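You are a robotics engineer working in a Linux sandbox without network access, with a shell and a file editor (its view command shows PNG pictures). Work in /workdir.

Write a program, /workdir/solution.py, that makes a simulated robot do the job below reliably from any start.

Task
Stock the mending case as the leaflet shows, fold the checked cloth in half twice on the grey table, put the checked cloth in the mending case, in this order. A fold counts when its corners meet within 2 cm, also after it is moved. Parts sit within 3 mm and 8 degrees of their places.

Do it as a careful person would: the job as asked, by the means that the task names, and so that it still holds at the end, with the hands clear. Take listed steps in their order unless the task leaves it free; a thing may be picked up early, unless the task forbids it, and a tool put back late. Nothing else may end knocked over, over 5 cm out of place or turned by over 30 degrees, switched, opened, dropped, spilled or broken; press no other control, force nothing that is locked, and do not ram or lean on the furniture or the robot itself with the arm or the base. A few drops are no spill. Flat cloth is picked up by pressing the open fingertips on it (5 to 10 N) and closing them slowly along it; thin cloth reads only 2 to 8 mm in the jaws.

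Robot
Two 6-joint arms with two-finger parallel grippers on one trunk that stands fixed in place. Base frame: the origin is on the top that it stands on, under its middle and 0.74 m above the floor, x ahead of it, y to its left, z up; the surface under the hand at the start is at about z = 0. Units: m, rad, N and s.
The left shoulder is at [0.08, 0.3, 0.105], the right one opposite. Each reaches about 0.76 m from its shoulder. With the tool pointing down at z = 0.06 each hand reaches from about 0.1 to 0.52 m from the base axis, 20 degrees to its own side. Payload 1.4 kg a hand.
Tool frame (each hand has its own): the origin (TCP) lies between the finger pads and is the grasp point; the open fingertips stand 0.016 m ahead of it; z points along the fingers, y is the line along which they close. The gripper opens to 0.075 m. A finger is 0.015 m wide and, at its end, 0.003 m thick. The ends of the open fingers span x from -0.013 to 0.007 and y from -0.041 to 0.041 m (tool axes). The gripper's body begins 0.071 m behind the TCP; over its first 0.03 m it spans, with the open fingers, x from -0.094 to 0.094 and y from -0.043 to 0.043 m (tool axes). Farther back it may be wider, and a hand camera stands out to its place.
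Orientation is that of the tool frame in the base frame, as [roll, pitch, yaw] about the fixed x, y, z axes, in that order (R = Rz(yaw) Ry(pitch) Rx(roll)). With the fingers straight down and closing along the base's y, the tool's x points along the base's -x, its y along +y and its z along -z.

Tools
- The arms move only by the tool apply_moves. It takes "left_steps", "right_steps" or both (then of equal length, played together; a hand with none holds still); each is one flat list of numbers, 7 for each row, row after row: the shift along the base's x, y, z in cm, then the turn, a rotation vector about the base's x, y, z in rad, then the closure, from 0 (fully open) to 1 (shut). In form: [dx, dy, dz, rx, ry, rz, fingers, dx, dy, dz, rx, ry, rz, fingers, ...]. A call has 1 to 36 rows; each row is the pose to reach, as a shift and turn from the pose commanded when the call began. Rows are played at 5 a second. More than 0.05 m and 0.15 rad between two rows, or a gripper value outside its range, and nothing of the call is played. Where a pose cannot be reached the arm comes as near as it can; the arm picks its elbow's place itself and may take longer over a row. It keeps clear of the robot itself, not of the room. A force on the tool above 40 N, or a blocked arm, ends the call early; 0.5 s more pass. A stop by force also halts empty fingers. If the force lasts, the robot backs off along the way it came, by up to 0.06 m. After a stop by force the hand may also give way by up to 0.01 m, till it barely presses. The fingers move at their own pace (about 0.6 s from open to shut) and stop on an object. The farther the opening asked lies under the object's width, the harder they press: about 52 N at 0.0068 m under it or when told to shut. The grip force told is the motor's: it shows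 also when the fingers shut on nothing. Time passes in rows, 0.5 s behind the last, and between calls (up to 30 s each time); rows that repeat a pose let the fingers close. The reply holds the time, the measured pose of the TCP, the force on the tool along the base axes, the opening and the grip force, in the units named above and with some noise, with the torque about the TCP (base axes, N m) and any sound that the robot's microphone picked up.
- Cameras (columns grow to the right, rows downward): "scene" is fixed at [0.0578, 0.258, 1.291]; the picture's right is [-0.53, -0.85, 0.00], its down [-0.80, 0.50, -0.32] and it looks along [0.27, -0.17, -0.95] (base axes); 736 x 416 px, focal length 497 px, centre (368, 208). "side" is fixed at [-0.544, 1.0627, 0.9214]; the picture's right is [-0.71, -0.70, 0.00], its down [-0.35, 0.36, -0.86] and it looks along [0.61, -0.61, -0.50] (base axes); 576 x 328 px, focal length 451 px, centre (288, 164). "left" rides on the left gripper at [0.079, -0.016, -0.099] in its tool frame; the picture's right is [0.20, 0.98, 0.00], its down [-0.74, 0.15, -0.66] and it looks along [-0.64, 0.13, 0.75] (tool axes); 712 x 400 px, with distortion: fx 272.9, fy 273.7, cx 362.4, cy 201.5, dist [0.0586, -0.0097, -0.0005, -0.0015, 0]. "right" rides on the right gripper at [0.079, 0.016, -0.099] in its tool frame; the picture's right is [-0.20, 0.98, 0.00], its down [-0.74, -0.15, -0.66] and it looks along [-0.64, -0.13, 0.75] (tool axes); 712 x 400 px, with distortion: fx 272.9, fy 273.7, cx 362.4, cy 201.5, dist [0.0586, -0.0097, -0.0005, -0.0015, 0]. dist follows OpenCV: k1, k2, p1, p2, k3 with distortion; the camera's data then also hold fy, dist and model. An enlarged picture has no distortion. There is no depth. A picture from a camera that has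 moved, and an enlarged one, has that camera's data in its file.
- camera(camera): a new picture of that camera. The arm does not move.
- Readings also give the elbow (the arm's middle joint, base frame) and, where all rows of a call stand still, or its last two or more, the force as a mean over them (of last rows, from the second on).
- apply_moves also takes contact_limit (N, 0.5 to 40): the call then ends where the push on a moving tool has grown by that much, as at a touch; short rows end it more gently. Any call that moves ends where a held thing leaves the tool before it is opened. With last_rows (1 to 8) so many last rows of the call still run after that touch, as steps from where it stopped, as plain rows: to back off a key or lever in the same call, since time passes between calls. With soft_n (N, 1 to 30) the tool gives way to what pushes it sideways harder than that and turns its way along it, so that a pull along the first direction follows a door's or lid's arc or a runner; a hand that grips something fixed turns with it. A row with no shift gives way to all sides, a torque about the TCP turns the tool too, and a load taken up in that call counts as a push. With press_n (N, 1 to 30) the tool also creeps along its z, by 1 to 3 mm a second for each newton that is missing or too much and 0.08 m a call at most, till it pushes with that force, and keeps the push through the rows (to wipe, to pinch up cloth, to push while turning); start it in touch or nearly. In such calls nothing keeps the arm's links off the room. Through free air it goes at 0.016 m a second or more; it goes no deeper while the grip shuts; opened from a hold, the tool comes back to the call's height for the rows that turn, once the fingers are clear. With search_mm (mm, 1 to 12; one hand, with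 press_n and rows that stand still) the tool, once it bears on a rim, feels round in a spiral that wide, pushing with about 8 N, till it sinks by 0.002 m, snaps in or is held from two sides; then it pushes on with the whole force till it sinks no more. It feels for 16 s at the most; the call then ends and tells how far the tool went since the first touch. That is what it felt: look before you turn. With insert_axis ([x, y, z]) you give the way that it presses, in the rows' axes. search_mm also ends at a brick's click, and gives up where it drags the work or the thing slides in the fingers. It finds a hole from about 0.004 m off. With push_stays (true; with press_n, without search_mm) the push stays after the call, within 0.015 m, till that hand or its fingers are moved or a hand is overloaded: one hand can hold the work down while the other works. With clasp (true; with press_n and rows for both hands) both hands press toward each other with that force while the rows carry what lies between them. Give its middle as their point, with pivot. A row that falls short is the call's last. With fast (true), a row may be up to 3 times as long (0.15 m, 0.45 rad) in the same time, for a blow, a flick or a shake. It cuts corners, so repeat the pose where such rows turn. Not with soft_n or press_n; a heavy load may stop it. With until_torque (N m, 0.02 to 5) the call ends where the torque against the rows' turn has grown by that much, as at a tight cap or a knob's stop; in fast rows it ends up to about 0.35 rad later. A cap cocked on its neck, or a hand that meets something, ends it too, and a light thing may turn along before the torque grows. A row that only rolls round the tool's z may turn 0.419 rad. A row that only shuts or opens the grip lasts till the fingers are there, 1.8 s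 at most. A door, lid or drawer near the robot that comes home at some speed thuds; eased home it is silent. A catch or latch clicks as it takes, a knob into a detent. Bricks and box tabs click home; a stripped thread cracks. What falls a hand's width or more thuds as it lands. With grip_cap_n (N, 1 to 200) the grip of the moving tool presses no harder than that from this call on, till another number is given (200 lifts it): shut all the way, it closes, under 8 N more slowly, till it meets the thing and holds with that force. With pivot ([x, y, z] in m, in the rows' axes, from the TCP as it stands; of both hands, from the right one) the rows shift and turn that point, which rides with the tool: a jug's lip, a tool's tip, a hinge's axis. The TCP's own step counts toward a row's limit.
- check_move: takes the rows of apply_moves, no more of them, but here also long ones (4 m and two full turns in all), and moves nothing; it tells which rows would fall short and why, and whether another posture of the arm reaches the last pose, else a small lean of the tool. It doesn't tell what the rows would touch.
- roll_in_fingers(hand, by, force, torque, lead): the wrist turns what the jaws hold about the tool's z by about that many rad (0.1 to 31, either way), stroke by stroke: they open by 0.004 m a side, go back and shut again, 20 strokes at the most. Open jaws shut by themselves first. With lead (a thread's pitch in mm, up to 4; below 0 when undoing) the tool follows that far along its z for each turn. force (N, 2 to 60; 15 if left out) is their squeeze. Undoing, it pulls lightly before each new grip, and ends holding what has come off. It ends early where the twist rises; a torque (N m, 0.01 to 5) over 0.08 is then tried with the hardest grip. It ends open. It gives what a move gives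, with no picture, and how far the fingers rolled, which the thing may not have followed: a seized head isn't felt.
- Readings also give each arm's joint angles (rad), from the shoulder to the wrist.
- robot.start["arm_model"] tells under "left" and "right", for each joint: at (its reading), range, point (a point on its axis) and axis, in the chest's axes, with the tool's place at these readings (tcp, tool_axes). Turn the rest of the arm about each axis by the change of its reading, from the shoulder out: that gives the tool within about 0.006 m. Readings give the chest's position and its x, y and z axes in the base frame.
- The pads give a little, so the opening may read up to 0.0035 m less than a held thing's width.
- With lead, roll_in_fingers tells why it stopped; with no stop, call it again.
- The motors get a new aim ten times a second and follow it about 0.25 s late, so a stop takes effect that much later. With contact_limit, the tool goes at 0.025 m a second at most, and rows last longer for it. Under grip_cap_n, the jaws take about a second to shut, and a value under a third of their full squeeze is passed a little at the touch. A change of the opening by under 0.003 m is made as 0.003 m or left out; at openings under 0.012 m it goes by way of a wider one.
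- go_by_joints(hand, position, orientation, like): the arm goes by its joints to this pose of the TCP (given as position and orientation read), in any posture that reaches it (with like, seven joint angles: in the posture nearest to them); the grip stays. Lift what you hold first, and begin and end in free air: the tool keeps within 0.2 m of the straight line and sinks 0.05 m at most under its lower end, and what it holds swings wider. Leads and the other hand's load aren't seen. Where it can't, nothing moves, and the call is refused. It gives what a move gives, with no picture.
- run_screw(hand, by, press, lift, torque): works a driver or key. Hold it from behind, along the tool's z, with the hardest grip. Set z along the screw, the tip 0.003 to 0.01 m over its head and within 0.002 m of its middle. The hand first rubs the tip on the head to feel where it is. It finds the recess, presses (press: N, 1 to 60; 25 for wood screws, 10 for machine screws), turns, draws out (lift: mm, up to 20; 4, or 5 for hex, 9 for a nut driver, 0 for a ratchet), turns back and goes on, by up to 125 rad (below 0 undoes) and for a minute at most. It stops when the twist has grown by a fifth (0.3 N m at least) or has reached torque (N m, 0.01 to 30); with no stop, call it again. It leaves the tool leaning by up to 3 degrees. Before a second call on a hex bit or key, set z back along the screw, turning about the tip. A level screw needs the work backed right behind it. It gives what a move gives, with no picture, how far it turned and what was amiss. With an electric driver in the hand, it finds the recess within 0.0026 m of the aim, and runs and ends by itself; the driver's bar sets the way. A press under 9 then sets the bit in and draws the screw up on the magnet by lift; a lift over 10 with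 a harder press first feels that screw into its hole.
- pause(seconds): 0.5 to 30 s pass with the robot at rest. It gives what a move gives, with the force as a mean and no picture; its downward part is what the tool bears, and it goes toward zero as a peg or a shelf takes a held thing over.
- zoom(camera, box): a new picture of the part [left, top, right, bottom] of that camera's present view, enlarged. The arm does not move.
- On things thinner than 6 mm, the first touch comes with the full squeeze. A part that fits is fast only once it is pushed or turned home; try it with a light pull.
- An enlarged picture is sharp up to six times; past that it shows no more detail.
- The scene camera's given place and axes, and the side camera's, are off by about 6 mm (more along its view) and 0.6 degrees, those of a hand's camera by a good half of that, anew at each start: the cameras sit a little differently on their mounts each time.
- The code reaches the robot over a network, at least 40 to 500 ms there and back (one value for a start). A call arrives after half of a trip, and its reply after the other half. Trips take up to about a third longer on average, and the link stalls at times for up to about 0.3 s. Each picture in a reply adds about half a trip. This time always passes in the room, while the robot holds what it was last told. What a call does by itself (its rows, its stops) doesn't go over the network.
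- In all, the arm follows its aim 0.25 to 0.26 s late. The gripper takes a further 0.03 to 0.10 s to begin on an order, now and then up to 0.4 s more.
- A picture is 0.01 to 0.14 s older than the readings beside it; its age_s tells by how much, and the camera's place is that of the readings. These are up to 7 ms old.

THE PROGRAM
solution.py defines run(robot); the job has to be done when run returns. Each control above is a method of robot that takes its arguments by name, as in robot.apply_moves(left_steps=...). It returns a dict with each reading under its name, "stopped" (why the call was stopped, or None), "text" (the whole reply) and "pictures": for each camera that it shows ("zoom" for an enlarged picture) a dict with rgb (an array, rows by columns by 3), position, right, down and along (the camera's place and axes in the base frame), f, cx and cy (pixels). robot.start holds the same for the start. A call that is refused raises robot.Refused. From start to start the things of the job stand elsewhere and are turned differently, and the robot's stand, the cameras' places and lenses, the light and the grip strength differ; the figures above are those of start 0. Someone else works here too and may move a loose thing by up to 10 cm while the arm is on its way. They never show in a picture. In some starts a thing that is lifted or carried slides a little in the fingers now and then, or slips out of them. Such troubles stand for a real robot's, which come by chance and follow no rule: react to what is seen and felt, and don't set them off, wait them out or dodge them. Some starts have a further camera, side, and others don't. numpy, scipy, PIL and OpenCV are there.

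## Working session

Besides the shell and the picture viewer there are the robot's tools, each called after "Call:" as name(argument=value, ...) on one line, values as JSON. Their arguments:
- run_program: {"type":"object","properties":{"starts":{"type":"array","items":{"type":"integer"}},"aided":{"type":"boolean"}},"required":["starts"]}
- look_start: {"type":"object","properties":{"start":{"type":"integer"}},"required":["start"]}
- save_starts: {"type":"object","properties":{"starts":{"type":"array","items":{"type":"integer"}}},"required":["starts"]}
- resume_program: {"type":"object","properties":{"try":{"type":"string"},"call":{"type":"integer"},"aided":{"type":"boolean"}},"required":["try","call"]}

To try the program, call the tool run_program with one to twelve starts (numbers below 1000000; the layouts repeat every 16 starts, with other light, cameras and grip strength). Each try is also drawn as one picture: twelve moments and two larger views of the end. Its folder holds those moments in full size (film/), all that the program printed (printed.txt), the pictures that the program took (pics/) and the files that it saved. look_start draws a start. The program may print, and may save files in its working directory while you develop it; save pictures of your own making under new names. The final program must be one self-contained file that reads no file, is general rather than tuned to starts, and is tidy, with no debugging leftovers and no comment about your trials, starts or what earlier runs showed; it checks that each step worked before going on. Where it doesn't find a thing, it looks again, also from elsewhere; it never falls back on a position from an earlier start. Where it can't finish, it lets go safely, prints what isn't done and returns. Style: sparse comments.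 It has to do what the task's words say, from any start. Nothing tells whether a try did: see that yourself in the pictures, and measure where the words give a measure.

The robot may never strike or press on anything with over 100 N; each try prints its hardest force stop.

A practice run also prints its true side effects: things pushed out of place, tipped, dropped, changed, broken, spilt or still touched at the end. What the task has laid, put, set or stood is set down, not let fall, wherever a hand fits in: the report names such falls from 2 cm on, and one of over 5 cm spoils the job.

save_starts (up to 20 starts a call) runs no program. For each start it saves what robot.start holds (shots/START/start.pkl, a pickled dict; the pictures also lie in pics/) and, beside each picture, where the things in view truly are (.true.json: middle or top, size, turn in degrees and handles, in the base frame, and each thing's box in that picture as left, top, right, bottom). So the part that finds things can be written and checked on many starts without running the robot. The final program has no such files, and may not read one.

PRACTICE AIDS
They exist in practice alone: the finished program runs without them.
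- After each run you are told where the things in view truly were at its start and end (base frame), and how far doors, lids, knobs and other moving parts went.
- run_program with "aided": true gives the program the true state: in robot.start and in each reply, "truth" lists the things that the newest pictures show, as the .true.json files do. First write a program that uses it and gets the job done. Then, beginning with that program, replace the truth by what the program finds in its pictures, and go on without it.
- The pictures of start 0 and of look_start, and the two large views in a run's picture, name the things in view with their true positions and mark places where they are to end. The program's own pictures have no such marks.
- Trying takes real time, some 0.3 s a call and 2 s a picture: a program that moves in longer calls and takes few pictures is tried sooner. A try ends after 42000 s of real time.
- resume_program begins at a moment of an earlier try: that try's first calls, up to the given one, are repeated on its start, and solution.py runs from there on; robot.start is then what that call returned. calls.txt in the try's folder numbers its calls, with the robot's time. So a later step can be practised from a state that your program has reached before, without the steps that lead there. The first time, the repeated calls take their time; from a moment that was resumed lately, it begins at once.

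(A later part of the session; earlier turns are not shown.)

```bash
cd /workdir; sed -n 232,440p src/6_stock.py | grep -v '#D'
```

```text
    def see_case(self, last):
        """The case's frame as the arm has it in its present posture."""
        arm = self.arm
        view, held = arm.look(), [arm.held.moved(arm.tool)] if arm.held else []
        for doubt in (.002, .005) if last is not self.room.case else (.004, .0015):
            camera = fit_case(view, last, doubt, self.room.parts + held)
            if camera is not None:
                return view.frame @ inverse(camera)
        raise Trouble('the case is not where it was')

    def held_in_case(self, case):
        """The held part in the case's frame, and that frame seen anew."""
        self.check_hold()
        case = self.see_case(case)
        part = self.arm.held.moved(inverse(case) @ self.arm.tool)
        return part, case

    def standing_poses(self, spot, most_lean=PI):
        """Tool poses that stand the held part on the spot, the best first, and the room round them."""
        arm, held = self.arm, self.arm.held
        turns = span(2, .05)
        matrices = hand_down(heading(arm.outward(spot)) + turns, np.clip(standing_lean(held.axis), -most_lean, most_lean))
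        heights = held.shape.resting_height(matrices @ (held.axis * [1, 0, 1]))
        tools = pose(spot + heights * Z - matrices @ held.middle, matrices)
        room = np.min([arm.clearance(each, held.shape.width + .008)
                       for each in (tools, backed(tools, .025), backed(tools, .05), shifted(tools, .04 * Z))], 0)
        # What the hand cannot tip far enough is set down crosswise, to be taken from its other end.
        strain = abs(abs(turns) - 1.6 * (standing_lean(held.axis) < -.7))
        costs = .4 * strain + .02 / np.clip(room, 1e-4, .012) - 2000 * np.minimum(room, 0)
        order = [i for i in np.argsort(costs) if room[i] > -.002]
        return tools[order], room[order]

    def push_down(self, depth, case):
        self.arm.quiver(line(self.arm.goal, shifted(self.arm.goal, -depth * Z), .001 if depth < .011 else .002, rows=6), 1.15)
        return self.held_in_case(case)

    def insert(self):
        arm, name = self.arm, self.arm.held.name
        x, y, top, bottom = SEATS[name]
        arm.go_to_any(shifted(self.standing_poses(self.seat(name))[0], (top - bottom + .016) * Z))
        part, case = self.held_in_case(self.room.case)
        for _ in range(3):
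            upright = rot(case[:3, :3] @ np.cross(part.axis, Z))
            hover = pose(apply(case, [x, y, top + .004]), upright) @ pose(-apply(case, part.foot)) @ arm.tool
            if arm.clearance([hover, shifted(hover, (bottom - top - .004) * Z)]).min() < -.003:
                raise Trouble('it has turned in the fingers')
            arm.settle(hover)
            part, case = self.held_in_case(case)
            if part.axis[2] > np.cos(.035):
                break
        hover = shifted(hover, case[:3, :3] @ ([x, y, top + .003] - part.foot))
        for attempt in range(12):
            arm.settle(hover)
            part, case = self.push_down(.0105, case)
            if .001 < top - part.foot[2] < .0035:
                part, case = self.push_down(.004, case)
            if part.foot[2] < top - .003:
                break
            if part.axis[2] < np.cos(.12) or norm(part.foot - [x, y, top]) > .008:
                raise Trouble('it has slid in the fingers')
            eye = apply(inverse(case), place(arm.tool @ arm.mount))
            on_rim = eye + (part.foot - eye) * (top - .0003 - eye[2]) / (part.foot[2] - eye[2])
            scatter = rot(2.4 * attempt * Z) @ X * .0005 * np.sqrt(max(attempt - 1, 0))
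            hover = shifted(hover, case[:3, :3] @ flat([x, y, top] - on_rim + scatter) * (.6 if attempt else .8))
        else:
            raise Trouble('it does not go in')
        for _ in range(3):
            part, case = self.push_down(part.foot[2] - bottom + .004, case)
            if part.foot[2] < bottom + .0015:
                break
        arm.glide(shifted(arm.goal, (arm.tool[2, 3] - arm.goal[2, 3]) * Z))
        part = self.release()
        if not self.sits(part, case):
            self.face(part)
            if not self.sits(part, self.room.case):
                raise Trouble('it does not sit in its place')
        part.foot, part.axis = self.seat(name), Z

    def sits(self, part, case):
        case, seat = self.see_case(case), self.seat(part.name)
        view = self.arm.look(around(part, .008))
        view.frame, view.hidden_below = self.room.case @ inverse(case) @ view.frame, HIDDEN_BELOW[part.name]
        seen = fit_part(view, Part(part.name, seat), .0001, .02)
        return seen.merit > .4 and norm(seen.foot - seat) < .0017 and seen.axis[2] > np.cos(.1)

    def release(self):
        arm, part = self.arm, self.arm.held.moved(self.arm.tool)
        arm.held, part.known = None, True
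        self.room.parts.append(part)
        arm.set_opening(part.shape.width + .01, 3)
        arm.withdraw()
        if norm(place(arm.goal) - place(arm.tool)) > .009:
            arm.retake_aim()
        return part

    def set_aside(self):
        """Stand the held part, as upright as the hand can, on a free spot within easy reach."""
        arm, room = self.arm, self.room
        spots = self.spots[(self.unseen < .3) & (apply(inverse(room.case), self.spots)[:, 1] < .06)][::23]
        ease = (np.minimum(room.distance(flat(spots) + .03 * Z), .06) - .5 * abs(norm(spots - flat(place(arm.root))) - .3)
                - .1 * norm(spots - place(arm.tool)) + room.on_table(spots, .05))
        for lean in np.arange(min(abs(standing_lean(arm.held.axis)), 1.1), -.01, -.07):
            choices = (self.standing_poses(spot, lean) for spot in spots[np.argsort(-ease)[:300:10]])
            tools = [tools[0] for tools, clear in choices if len(tools) and clear[0] > .001]
            if tools:
                break
        else:
            raise Trouble('there is no room to set it down')
        arm.go_to_any(shifted(np.array(tools), .02 * Z))
        self.check_hold()
        part = arm.held.moved(arm.tool)
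        spot = room.grounded(part.middle)
        rest = spot + (part.shape.resting_height(part.axis) - .003) * Z
        arm.quiver(line(arm.goal, shifted(arm.tool, rest - part.middle), .002), 1)
        part = self.release()
        if part.axis[2] < .995:
            part.foot, part.axis, part.known, self.fallen = spot, Z, False, part
            self.lose(part)

    def recover(self):
        """Get the hand free and empty after a step that did not work."""
        arm = self.arm
        self.rig.call('pause', seconds=.5)
        if norm(place(arm.goal) - place(arm.tool)) > .009 or arm.halted:
            arm.retake_aim()
        if arm.held is not None and self.holding():
            arm.glide(arm.raised(arm.goal, .03), .008)
            with suppress(Trouble):
                self.check_hold()
            self.set_aside()
            return
        if arm.held is not None:
            self.fallen, arm.held = Part(arm.held.name, self.room.grounded(tip(arm.tool))), None
            self.lose(self.fallen)
        if arm.tool[2, 3] < .07:
            arm.set_opening(min(arm.gap + .012, OPEN))
            arm.withdraw()

    def lose(self, part):
        self.unseen[norm(self.spots - part.foot) < .13], self.searches = 1, 0

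    def fell_home(self):
        """Whether the fallen part has dropped into its seat."""
        part = Part(self.fallen.name, self.seat(self.fallen.name))
        if norm(self.fallen.foot - part.foot) > .05:
            return False
        self.face(part)
        if not self.sits(part, self.room.case):
            return False
        self.room.parts[:] = [old for old in self.room.parts if norm(old.middle - part.middle) > .017] + [part]
        part.known = True
        return True

    def stock(self, name):
        """Set a part in its place. Returns the fault if that cannot be done."""
        self.fallen, self.searches = None, 0
        for self.failures in range(10):
            try:
                if self.failures:
                    self.recover()
                    self.rig.stand_aside(self.room.case_area())
                    follow_case(self.rig)
                if not (self.fallen and self.fell_home()):
                    self.pick(self.find(name))
                    self.insert()
                return None
            except SETBACKS as trouble:
                reason = trouble
        with suppress(*SETBACKS):
            self.recover()
        return f'set the {name}{" spool" * (name in THREADS)} in its place ({reason})'

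    def stock_all(self):
        """Stock the case in the leaflet's order. Returns what could not be done."""
        while len(self.room.parts) < len(ORDER) and self.searches < 8:
            self.search()
        return [fault for fault in map(self.stock, ORDER) if fault]
```

```bash
cd /workdir; python3 t173.py 480 217/647:0,1,4,8 217/647:9,16,20,24 217/647:27,31,34,38 2>&1 | tail -1; python3 - <<'EOF'
import glob,cv2,numpy as np
fs=['000_scene','001_scene','004_zoom','008_zoom','009_zoom','016_zoom','020_zoom','024_zoom','027_zoom','031_zoom','034_zoom','038_zoom']
ims=[]
for f in fs:
    im=cv2.resize(cv2.imread(f'runs/217_start647/pics/{f}.png'),(480,270),interpolation=cv2.INTER_AREA); cv2.putText(im,f,(5,18),0,.5,(0,255,255),1); ims.append(im)
cv2.imwrite('v/a.png',np.vstack([np.hstack(ims[i:i+4]) for i in (0,4,8)]))
EOF
grep -v '#D' src/8_run.py; sed -n '/^def spot_case/,/^def /p;/^def fit_case/,/^def /p' src/3_room.py src/2_vision.py | grep -v '#D'
```

```text
# ----------------------------------------------------------------- the job

def run(robot):
    rig = Rig(robot)
    ahead, faults = ['stock the case', 'fold the cloth twice', 'put the cloth in the case'], []
    try:
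        learn_room(rig)
        faults += Stocker(rig).stock_all()
        ahead.pop(0)
        folder = Folder(rig)
        for step in (folder.fold_twice, folder.stow):
            folder.persist(step)
            ahead.pop(0)
        if folder.sheet.folds() != 2:
            faults.append('the cloth has not stayed folded')
    except SETBACKS as trouble:
        faults.append(f'{", ".join(ahead)} ({trouble})')
    print('Not done: ' + '; '.join(faults) if faults else 'Done.')
def spot_case(view, case):
    """The case's rough frame in a view whose own frame may be some degrees off."""
    def frames(changes):
        return pose(view.eye + changes[..., :3], rot(changes[..., 3:])) @ pose(-view.eye) @ case

    random = np.random.default_rng(0)
    changes = random.normal(0, np.repeat([.015, .06], 3), (6000, 6))
    for _ in range(7):
        best = changes[np.argsort(-case_likeness(view, frames(changes)))[:40]]
        changes = random.multivariate_normal(best.mean(0), 1.5 * np.cov(best.T), 1200)
    return frames(best.mean(0))


def fit_case(view, case, doubt=.004, blockers=()):
def fit_case(view, case, doubt=.004, blockers=()):
    """The camera's frame in the case's frame, fitted to the case's edges; None if they don't fit."""
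    local = inverse(case) @ view.frame
    given, guess = view.frame, local.copy()
    marks = CASE_MARKS[((place(local) - CASE_MARKS[:, :3]) * CASE_MARKS[:, 9:12]).sum(1) <= 0]
    for part in blockers:
        marks = marks[~part.hides(apply(case, marks[:, :3]), view.eye)]
    reaches = [r for r in (.012, .008, .005, .003) if r <= 2 * doubt] + [.002, .0012, .0008]
    for reach in reaches:
        used = marks[marks[:, 12] > 0] if reach > .002 else marks
        view.frame = local
        shown = view.shows(view.project(used[:, :3])).sum()
        found, pixels, across = view.edges(used[:, :3], used[:, 3:6], reach, used[:, 6:9])
        noise = max(.4, reach * np.median(view.scale(used[:, :3])) / 4)
        view.frame = given
        if found.sum() < 40:
            return None

        def misses(change):
            frame = nudged(local, change)
            miss = ((view.project(used[found, :3], frame) - pixels) * across).sum(1)
            return np.r_[miss / noise, (place(frame) - place(guess)) / doubt]
        fit = least_squares(misses, np.zeros(6), loss='cauchy', x_scale=.003, max_nfev=15)
        local = nudged(local, fit.x)
    good = (abs(fit.fun[:-3]) * noise < .8).sum()
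    return local if good > max(60, .62 * shown) else None
```

View /workdir/v/a.png

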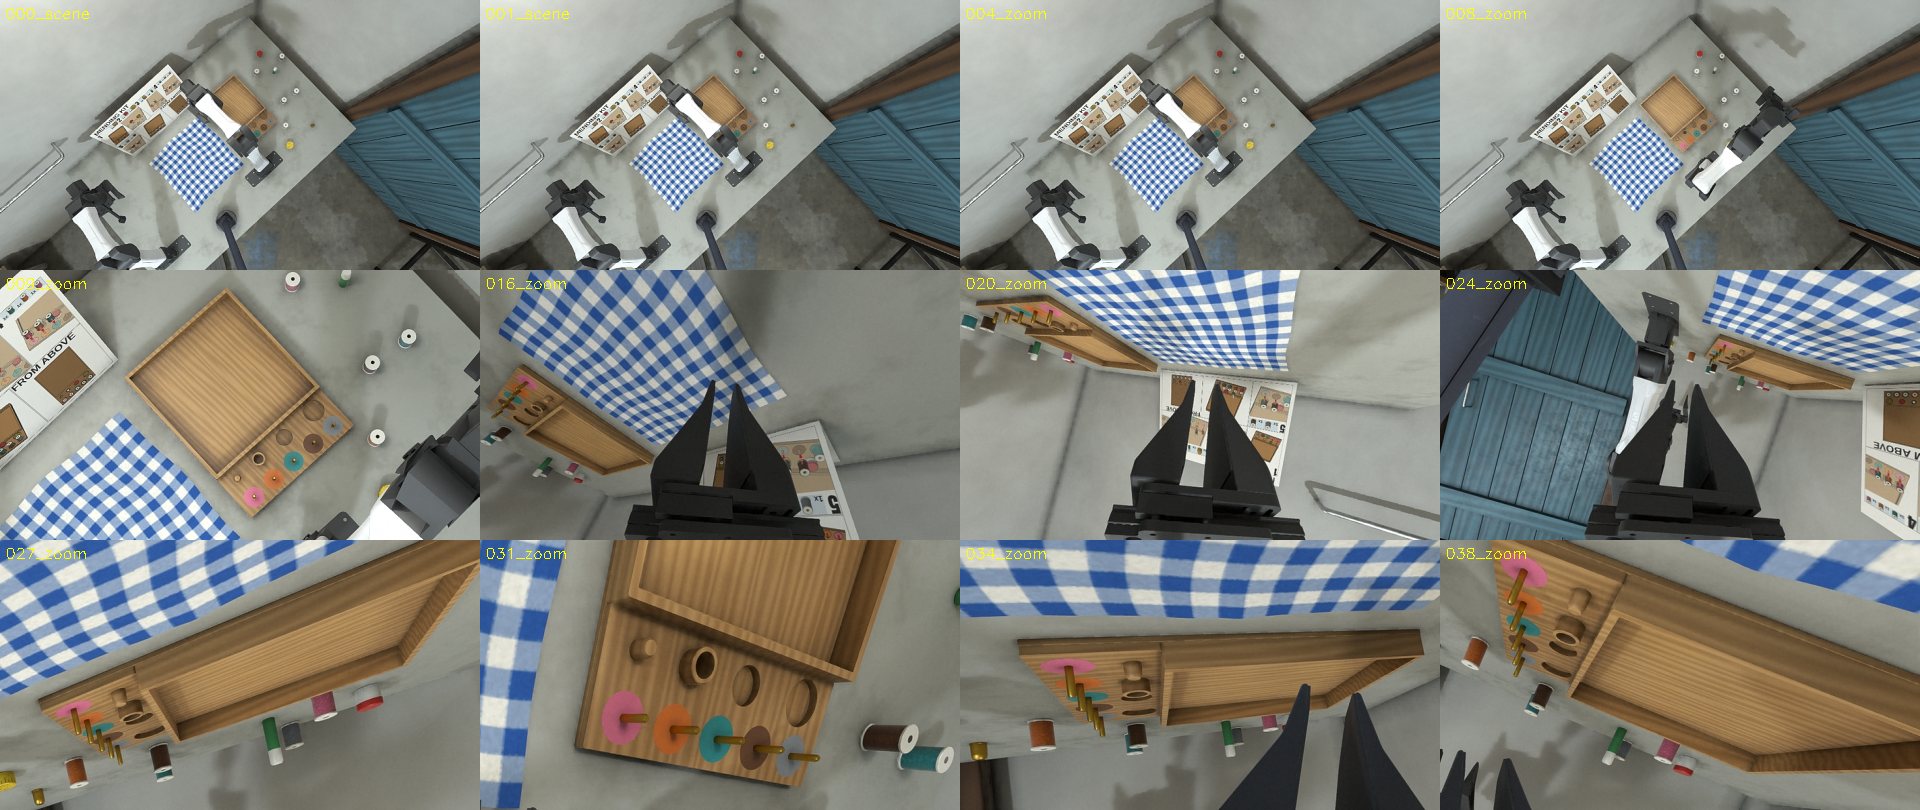

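```bash
cd /workdir; python3 - <<'EOF'
import glob,cv2,numpy as np
fs=sorted(glob.glob('runs/217_start647/pics/*.png'))[-22:][:16]
ims=[]
for f in fs:
    im=cv2.resize(cv2.imread(f),(480,270),interpolation=cv2.INTER_AREA); cv2.putText(im,f.split('/')[-1],(5,18),0,.5,(0,255,255),1); ims.append(im)
cv2.imwrite('v/a.png',np.vstack([np.hstack(ims[i:i+4]) for i in (0,4,8,12)]))
EOF
sed -n '/    def calibrate(/,/^    def /p' src/5_robot.py | grep -v '#D'; sed -n '/^def learn_room/,/^def /p' src/5_robot.py | grep -v '#D'; sed -n '/^def case_likeness/,/^def /p' src/3_room.py; sed -n '/^class Camera/,/^class /p' src/*.py | grep -v '#D'; sed -n '/    def look(self, points=None/,/^    def /p' src/5_robot.py | head -20; cat runs/217_start647/pics/060_zoom.json
```

```text
    def calibrate(self, sightings):
        """Fit joint offsets, camera mount and root to pairs of joint readings and camera frames."""
        readings, cameras = map(np.array, zip(*sightings))
        doubt = np.r_[[.04] * 6, [.004] * 3, [.006] * 3, .02, .02, .005, .012, .012, 1e-4]

        def model(unknown):
            return unknown[:6], nudged(self.given_mount, unknown[6:12]), nudged(ROOTS[self.side], unknown[12:])

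        def misses(shares):
            offsets, mount, root = model(shares * doubt)
            miss = backward(root, cameras @ inverse(mount)) - readings - offsets - sag(readings + offsets)
            miss = np.nan_to_num(miss / PLAY, nan=50)
            return np.r_[(miss / (1 + (norm(miss)[:, None] / 6) ** 2) ** .4).ravel(), shares]
        fit = least_squares(misses, np.zeros(18))
        self.offsets, self.mount, self.root = model(fit.x * doubt)


def strides(way, step, turn):
    """How many such steps or turns lie between each pose and the next."""
    return np.maximum(norm(np.diff(place(way), axis=0)) / step, norm(rotvec(way[1:] @ inverse(way[:-1]))) / turn)


def paced(way):
    """Rows along closely spaced poses, slow at both ends."""
    gone = np.r_[0, np.cumsum(strides(way, .035, .12) + 1e-9)]
    count = int(gone[-1]) + 4
    speeds = np.minimum(np.minimum(np.arange(count) + 1, count - np.arange(count)), 4)
    marks = np.interp(np.cumsum(speeds) / speeds.sum() * gone[-1], gone, np.arange(len(way)))
    places = np.array([np.interp(marks, np.arange(len(way)), axis) for axis in place(way).T]).T
    turns = Slerp(np.arange(len(way)), Rotation.from_matrix(way[:, :3, :3]))(marks)
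    return [*pose(places, turns.as_matrix()), way[-1]]


class Rig:
    """The robot with its arms and cameras."""

    def __init__(self, robot):
def learn_room(rig):
    """Find table, leaflet and case, and calibrate the scene camera and both arms on the case."""
    room = rig.room
    hands = np.array([place(arm.tool) for arm in rig.arms])

    def find_furniture():
        for view in overviews:
            view.frame = rig.scene.frame
        room.table, _ = max((find_table(view, hands) for view in overviews), key=lambda found: found[1])
        leaflet, merit = max(map(find_leaflet, overviews), key=lambda found: found[1])
        room.leaflet = leaflet if merit > .35 else None

    overviews = [rig.look()]
    find_furniture()
    overviews.append(sight_case(rig))
    from_scene = fit_case(rig.look(apply(room.case, rectangle(-.05, .32, .14, 0))), room.case, .006)
    if from_scene is None:
        from_scene = seek_case(rig.look(apply(room.case, rectangle(-.12, .39, .21, 0))), room.case)
    if from_scene is not None:
        seen = rig.scene.frame @ inverse(from_scene)
        room.case = pose(place(room.case), rot(heading(seen[:3, 0]) * Z))
        rig.scene.frame = room.case @ from_scene
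    find_furniture()
    calibrate_on_case(rig.left, apply(room.case, [.06, .34, 0]))
    calibrate_on_case(rig.right, apply(room.case, [.07, -.05, 0]))
    # So far all frames share the scene camera's error.
    error = np.mean([place(arm.root) - place(ROOTS[arm.side]) for arm in rig.arms], 0)
    for frame in (room.case, room.table, room.leaflet, rig.scene.frame, rig.left.root, rig.right.root):
        if frame is not None:
            frame[:2, 3] -= error[:2]


def follow_case(rig, covers=()):
class Camera:
    def __init__(self, rig, name):
        self.rig, self.name = rig, name
        picture = rig.call('camera', camera=name)['pictures'][name]
        self.frame, self.size = picture_frame(picture), np.array(picture['rgb'].shape[1::-1])
        self.focal, self.centre = picture['f'], np.array([picture['cx'], picture['cy']])
        self.cast = tint(grey_of(picture['rgb'])) - TABLE_TINT

    def pixels(self, local):
        return self.centre + self.focal * local[..., :2] / np.maximum(local[..., 2:], .005)

    def take(self, frame, screens, points=None):
        """A view of the points, or of all that the camera sees, and the frame given with it."""
        middle = half = self.size / 2
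        if points is not None:
            pixels = np.clip(self.pixels(apply(inverse(frame), points)), 0, self.size)
            half = half * max((np.ptp(pixels, axis=0) / self.size).max(), 1 / 6)
            middle = np.clip((pixels.min(0) + pixels.max(0)) / 2, half, self.size - half)
        box = np.r_[middle - half, middle + half].round().astype(int).tolist()
        picture = self.rig.call('zoom', camera=self.name, box=box)['pictures']['zoom']
        view = View(picture['rgb'], picture['f'], (picture['cx'], picture['cy']), frame, self.cast, screens)
        return view, picture_frame(picture)


class Arm:
    def look(self, points=None, arms=()):
        """A view from the hand camera with the hand, the mast and the given arms masked out."""
        fingers = [[[x, side * (self.gap / 2 + y), z] for x, z in FINGER for y in (0, finger_thickness(z))]
                   for side in (1, -1)]
        body = grid([-.098, 0], [-.06, .06], [-.064, -.09])
        screens = [apply(inverse(self.mount), corners) for corners in (*fingers, body)]
        frame = self.tool @ self.mount
        view, given = self.camera.take(frame, screens + outlines(frame, arms), points)
        self.read_pose = given @ inverse(self.given_mount)
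        view.frame = self.tool @ self.mount
        keep(view, self.camera)  #D
        return view

    def bulk(self, joints):
    def look(self, points=None, covers=()):
        """A view from the scene camera with the robot and the covers masked out."""
        frame = self.scene.frame
        screens = outlines(frame, self.arms) + [apply(inverse(frame), cover) for cover in covers]
        view, _ = self.scene.take(frame, screens, points)
        keep(view, self.scene)  #D
{"position": [0.0236, -0.6285, 0.242], "right": [-0.2184, 0.9663, -0.1364], "down": [0.5699, 0.2396, 0.786], "along": [0.7922, 0.0939, -0.6031], "f": 279.7, "cx": 358.0, "cy": 200.0, "age_s": 0.133}
```

View /workdir/v/a.png

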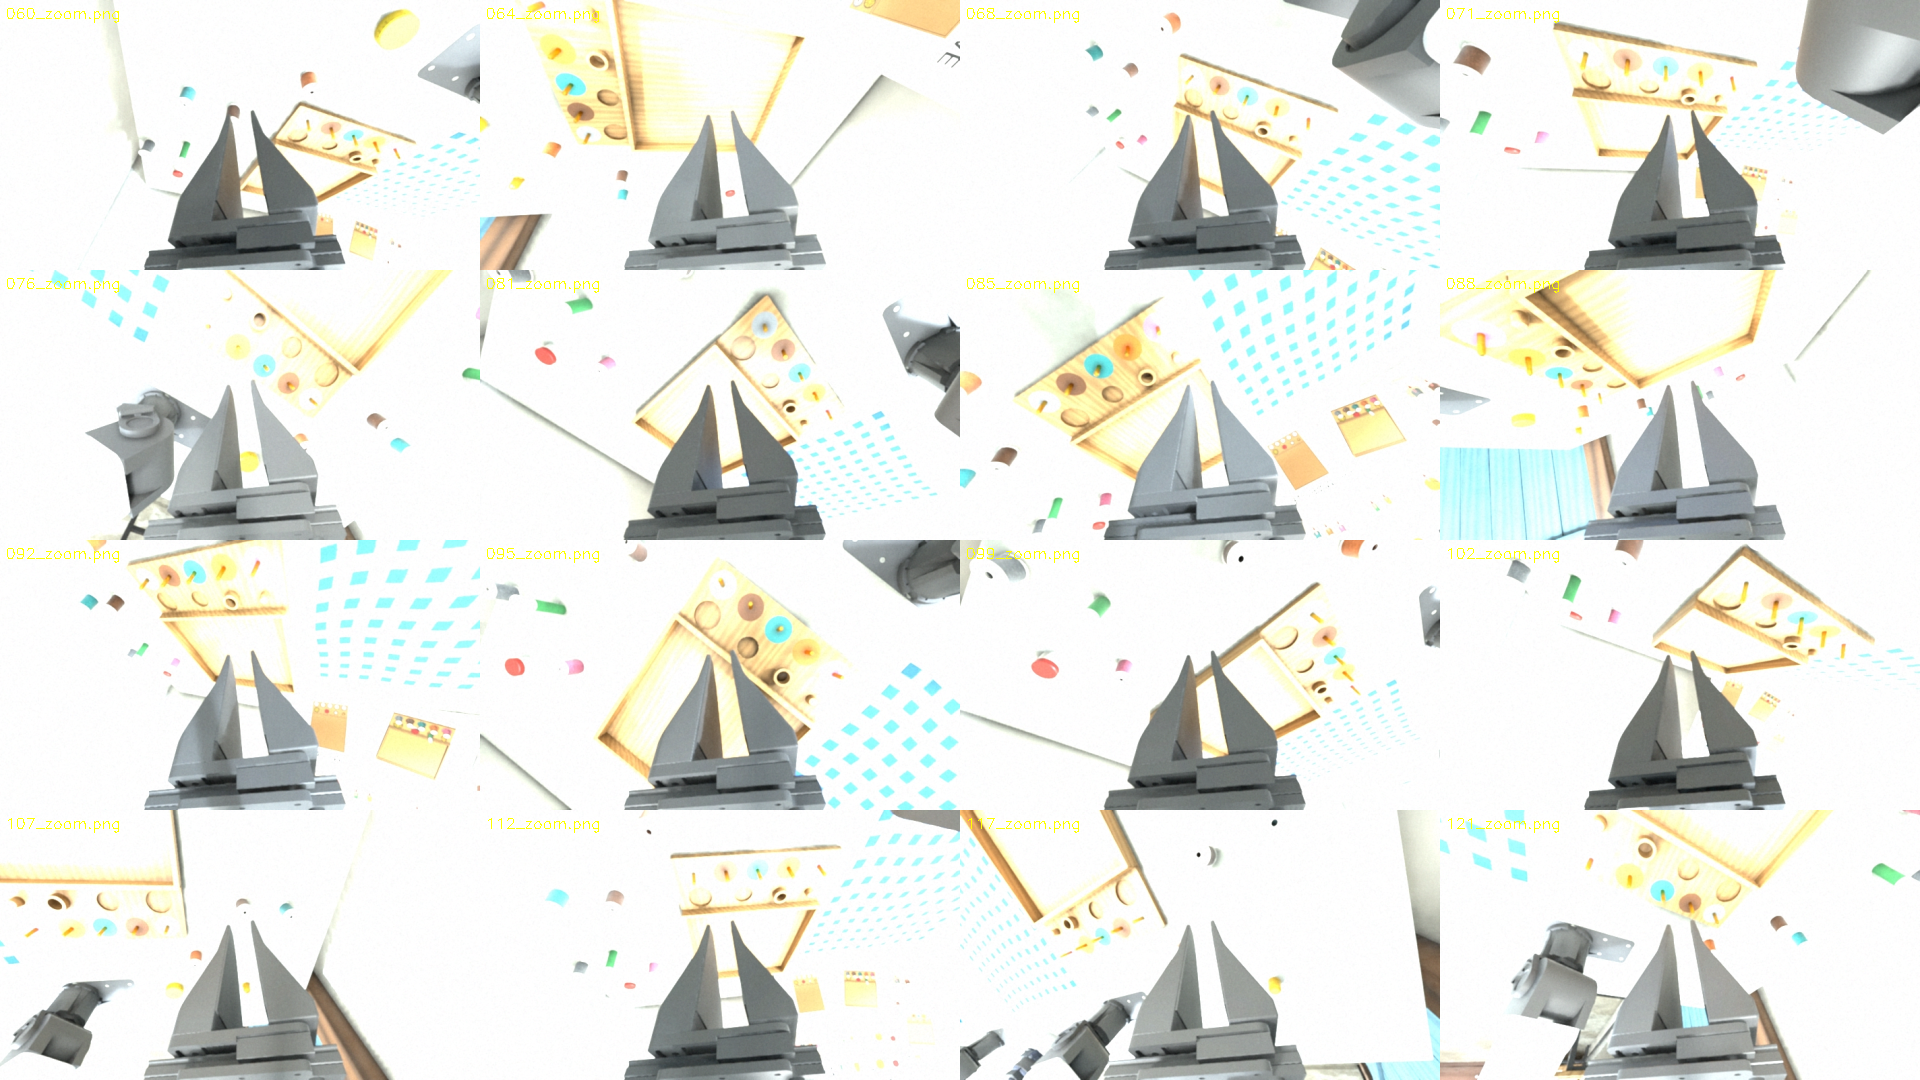

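```bash
cd /workdir; python3 - <<'EOF'
import glob,cv2,json,numpy as np
for d in sorted(glob.glob('runs/21[57]_start*')):
    out=[]
    for f in ('000_right','003_right'):
        im=cv2.imread(f'{d}/pics/{f}.png'); g=im.mean(2); out.append('%s mean %3.0f clip %.2f finger %3.0f'%(f,g.mean(),(im.min(2)>245).mean(),np.median(g[-40:-10,300:420])))
    z=[]
    for f in sorted(glob.glob(d+'/pics/*_zoom.json'))[:40]:
        j=json.load(open(f))
        if j['position'][2]<.5 and j['f']<290 :
            im=cv2.imread(f[:-4]+'png'); z.append('%3.0f/%.2f'%(im.mean(),(im.min(2)>245).mean()))
    print(d[5:],int(d[-3:])%16,*out,'|',*z[3:7])
ims=[cv2.resize(cv2.imread(f'runs/{d}/pics/{f}.png'),(480,270)) for d in('217_start647','215_start631') for f in('000_right','003_right')]
cv2.imwrite('v/a.png',np.hstack(ims))
EOF
```

```text
215_start624 0 000_right mean  85 clip 0.00 finger  36 003_right mean  90 clip 0.00 finger  39 |  88/0.00  97/0.00 109/0.00 102/0.00
215_start625 1 000_right mean 104 clip 0.00 finger  38 003_right mean 111 clip 0.00 finger  41 | 103/0.00 118/0.00 124/0.00 103/0.00
215_start626 2 000_right mean  94 clip 0.00 finger  32 003_right mean  94 clip 0.00 finger  32 | 106/0.00 108/0.00 101/0.00  87/0.00
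215_start627 3 000_right mean 114 clip 0.00 finger  43 003_right mean 107 clip 0.00 finger  40 |  96/0.00 110/0.00 108/0.00  78/0.00
215_start628 4 000_right mean  91 clip 0.00 finger  35 003_right mean  85 clip 0.00 finger  32 |  97/0.00  83/0.00  97/0.00  84/0.00
215_start629 5 000_right mean  73 clip 0.00 finger  34 003_right mean  75 clip 0.00 finger  35 |  89/0.00  84/0.00  82/0.00  72/0.00
215_start630 6 000_right mean  86 clip 0.00 finger  45 003_right mean  88 clip 0.00 finger  47 |  90/0.00  98/0.00  92/0.00  76/0.00
215_start631 7 000_right mean  91 clip 0.00 finger  38 003_right mean  92 clip 0.00 finger  38 |  86/0.00  93/0.00  93/0.00  89/0.00
215_start632 8 000_right mean  79 clip 0.00 finger  34 003_right mean  84 clip 0.00 finger  37 |  88/0.00 102/0.00  96/0.00  79/0.00
215_start633 9 000_right mean  93 clip 0.00 finger  40 003_right mean  87 clip 0.00 finger  37 |  96/0.00  93/0.00  99/0.00  90/0.00
215_start634 10 000_right mean  78 clip 0.00 finger  20 003_right mean  81 clip 0.00 finger  21 |  91/0.00  89/0.00  87/0.00  80/0.00
215_start635 11 000_right mean  88 clip 0.00 finger  36 003_right mean  94 clip 0.00 finger  39 |  92/0.00  96/0.00  87/0.00  95/0.00
217_start636 12 000_right mean  89 clip 0.00 finger  39 003_right mean  98 clip 0.00 finger  43 | 110/0.00 117/0.00 100/0.00  85/0.00
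217_start637 13 000_right mean  82 clip 0.00 finger  32 003_right mean  96 clip 0.00 finger  39 | 103/0.00 100/0.00 103/0.00  87/0.00
217_start638 14 000_right mean  93 clip 0.00 finger  34 003_right mean  94 clip 0.00 finger  34 |  99/0.00 103/0.00  97/0.00 108/0.00
217_start639 15 000_right mean  86 clip 0.00 finger  39 003_right mean  87 clip 0.00 finger  39 |  98/0.00  97/0.00  90/0.00  74/0.00
217_start640 0 000_right mean  89 clip 0.00 finger  31 003_right mean 105 clip 0.00 finger  37 | 109/0.00 115/0.00 113/0.00  98/0.00
217_start641 1 000_right mean  91 clip 0.00 finger  34 003_right mean  91 clip 0.00 finger  33 |  99/0.00 101/0.00 100/0.00  94/0.00
217_start642 2 000_right mean  78 clip 0.00 finger  21 003_right mean  80 clip 0.00 finger  21 |  84/0.00  87/0.00  79/0.00  86/0.00
217_start643 3 000_right mean  82 clip 0.00 finger  29 003_right mean  83 clip 0.00 finger  30 |  80/0.00  96/0.00  73/0.00  79/0.00
217_start644 4 000_right mean 102 clip 0.00 finger  44 003_right mean  94 clip 0.00 finger  40 | 100/0.00  94/0.00  96/0.00 104/0.00
217_start645 5 000_right mean 117 clip 0.00 finger  37 003_right mean 100 clip 0.00 finger  31 | 110/0.00 125/0.00 118/0.00  98/0.00
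217_start646 6 000_right mean  89 clip 0.00 finger  41 003_right mean  98 clip 0.00 finger  46 | 102/0.00 101/0.00 102/0.00  86/0.00
217_start647 7 000_right mean 234 clip 0.56 finger 169 003_right mean 232 clip 0.53 finger 163 | 230/0.74 232/0.63 225/0.69 222/0.65
```

View /workdir/v/a.png

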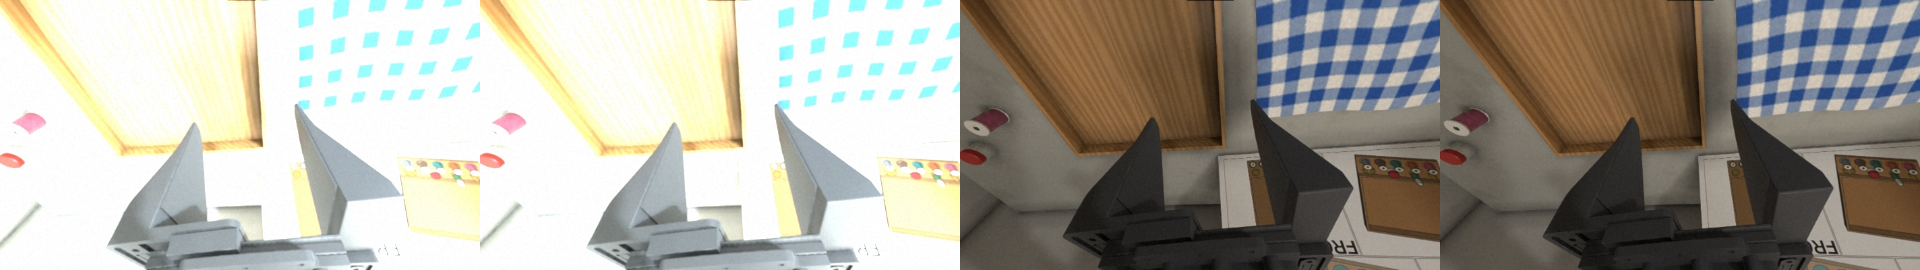

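```bash
cd /workdir; python3 - <<'EOF'
import glob,cv2,json,numpy as np
d='runs/217_start641'; P=np.array([.256,-.2,.022]); out=[]
for f in sorted(glob.glob(d+'/pics/*_zoom.json'),key=lambda f:int(f.split('/')[-1].split('_')[0])):
    j=json.load(open(f)); A=np.array([j['right'],j['down'],j['along']]); q=A@(P-j['position'])
    if q[2]<.03: continue
    u=j['cx']+j['f']*q[0]/q[2]; v=j['cy']+j['f']*q[1]/q[2]; r=j['f']*.045/q[2]
    im=cv2.imread(f[:-4]+'png')
    if not(0<u<im.shape[1] and 0<v<im.shape[0]): continue
    c=cv2.resize(cv2.getRectSubPix(im,(int(2*r),int(2*r)),(u,v)),(160,160),interpolation=cv2.INTER_CUBIC); n=f.split('/')[-1].split('_')[0]
    cv2.putText(c,n+('s' if j['position'][2]>.8 else ''),(3,14),0,.5,(0,255,255),1); out.append(c)
out=out[-48:]; out+= [out[0]*0]*(-len(out)%12)
cv2.imwrite('v/a.png',np.vstack([np.hstack(out[i:i+12]) for i in range(0,len(out),12)]))
EOF
grep -n "ORDER =" src/*.py
```

```text
src/6_stock.py:5:ORDER = ('pin pot', 'tape measure', 'thimble', 'needle tube', 'teal', 'orange', 'pink', 'grey', 'brown')
```

View /workdir/v/a.png

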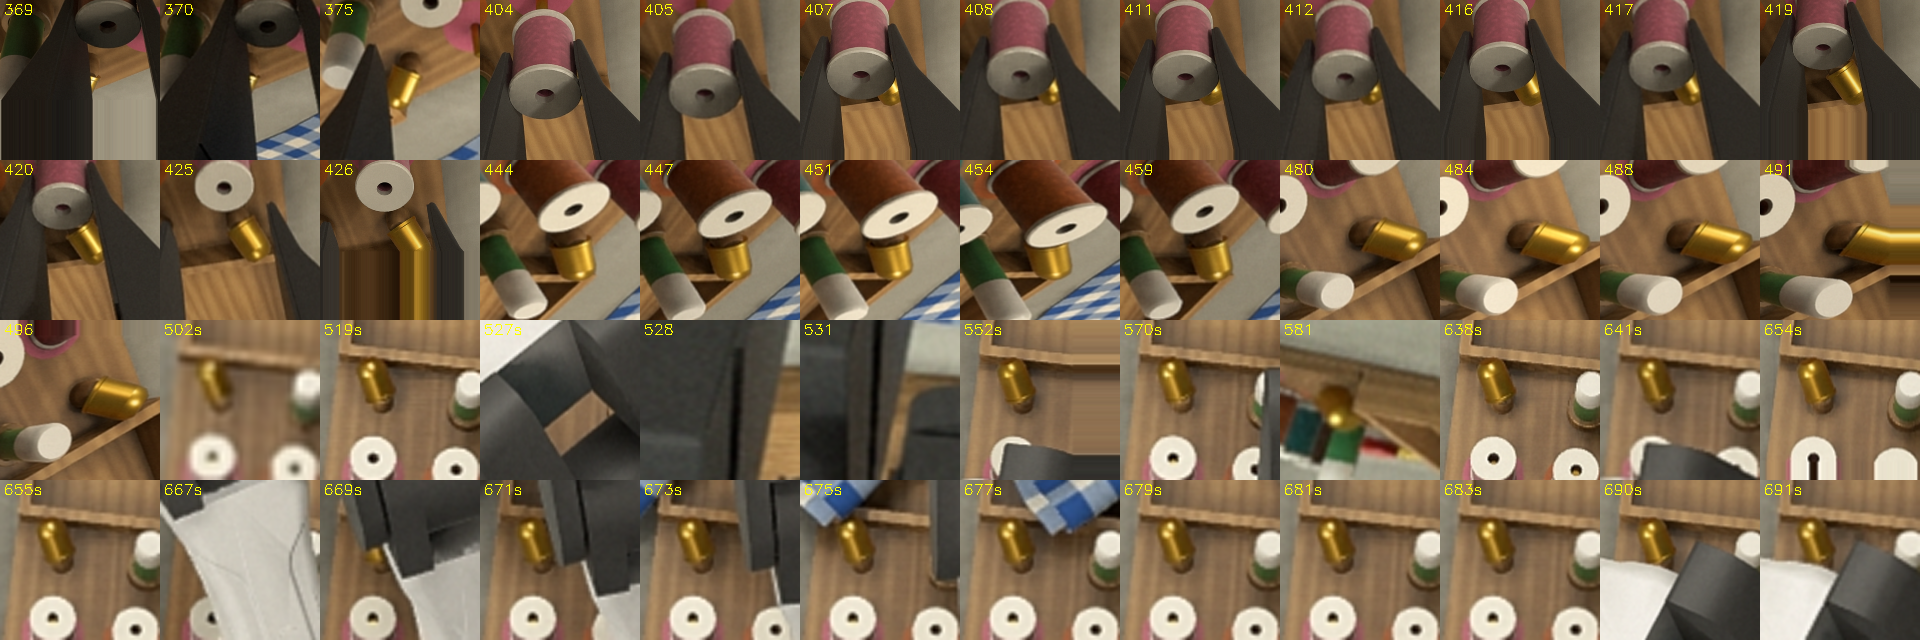

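```bash
cd /workdir; python3 - <<'EOF'
import glob,cv2,json,numpy as np
d='runs/217_start641'; P=np.array([.256,-.2,.022]); out=[]
for f in sorted(glob.glob(d+'/pics/*_zoom.json'),key=lambda f:int(f.split('/')[-1].split('_')[0])):
    n=f.split('/')[-1].split('_')[0]
    if not 180<int(n)<376: continue
    j=json.load(open(f)); A=np.array([j['right'],j['down'],j['along']]); q=A@(P-j['position'])
    if q[2]<.03 or np.linalg.norm(q)>.25 and j['position'][2]<.8: continue
    u=j['cx']+j['f']*q[0]/q[2]; v=j['cy']+j['f']*q[1]/q[2]; r=j['f']*.045/q[2]
    im=cv2.imread(f[:-4]+'png')
    if not(0<u<im.shape[1] and 0<v<im.shape[0]): continue
    c=cv2.resize(cv2.getRectSubPix(im,(int(2*r),int(2*r)),(u,v)),(190,190),interpolation=cv2.INTER_CUBIC)
    cv2.putText(c,n+('s' if j['position'][2]>.8 else ''),(3,14),0,.5,(0,255,255),1); out.append(c)
out=out[:50]; out+= [out[0]*0]*(-len(out)%10)
cv2.imwrite('v/a.png',np.vstack([np.hstack(out[i:i+10]) for i in range(0,len(out),10)]))
EOF
```

```text
(no output)
```

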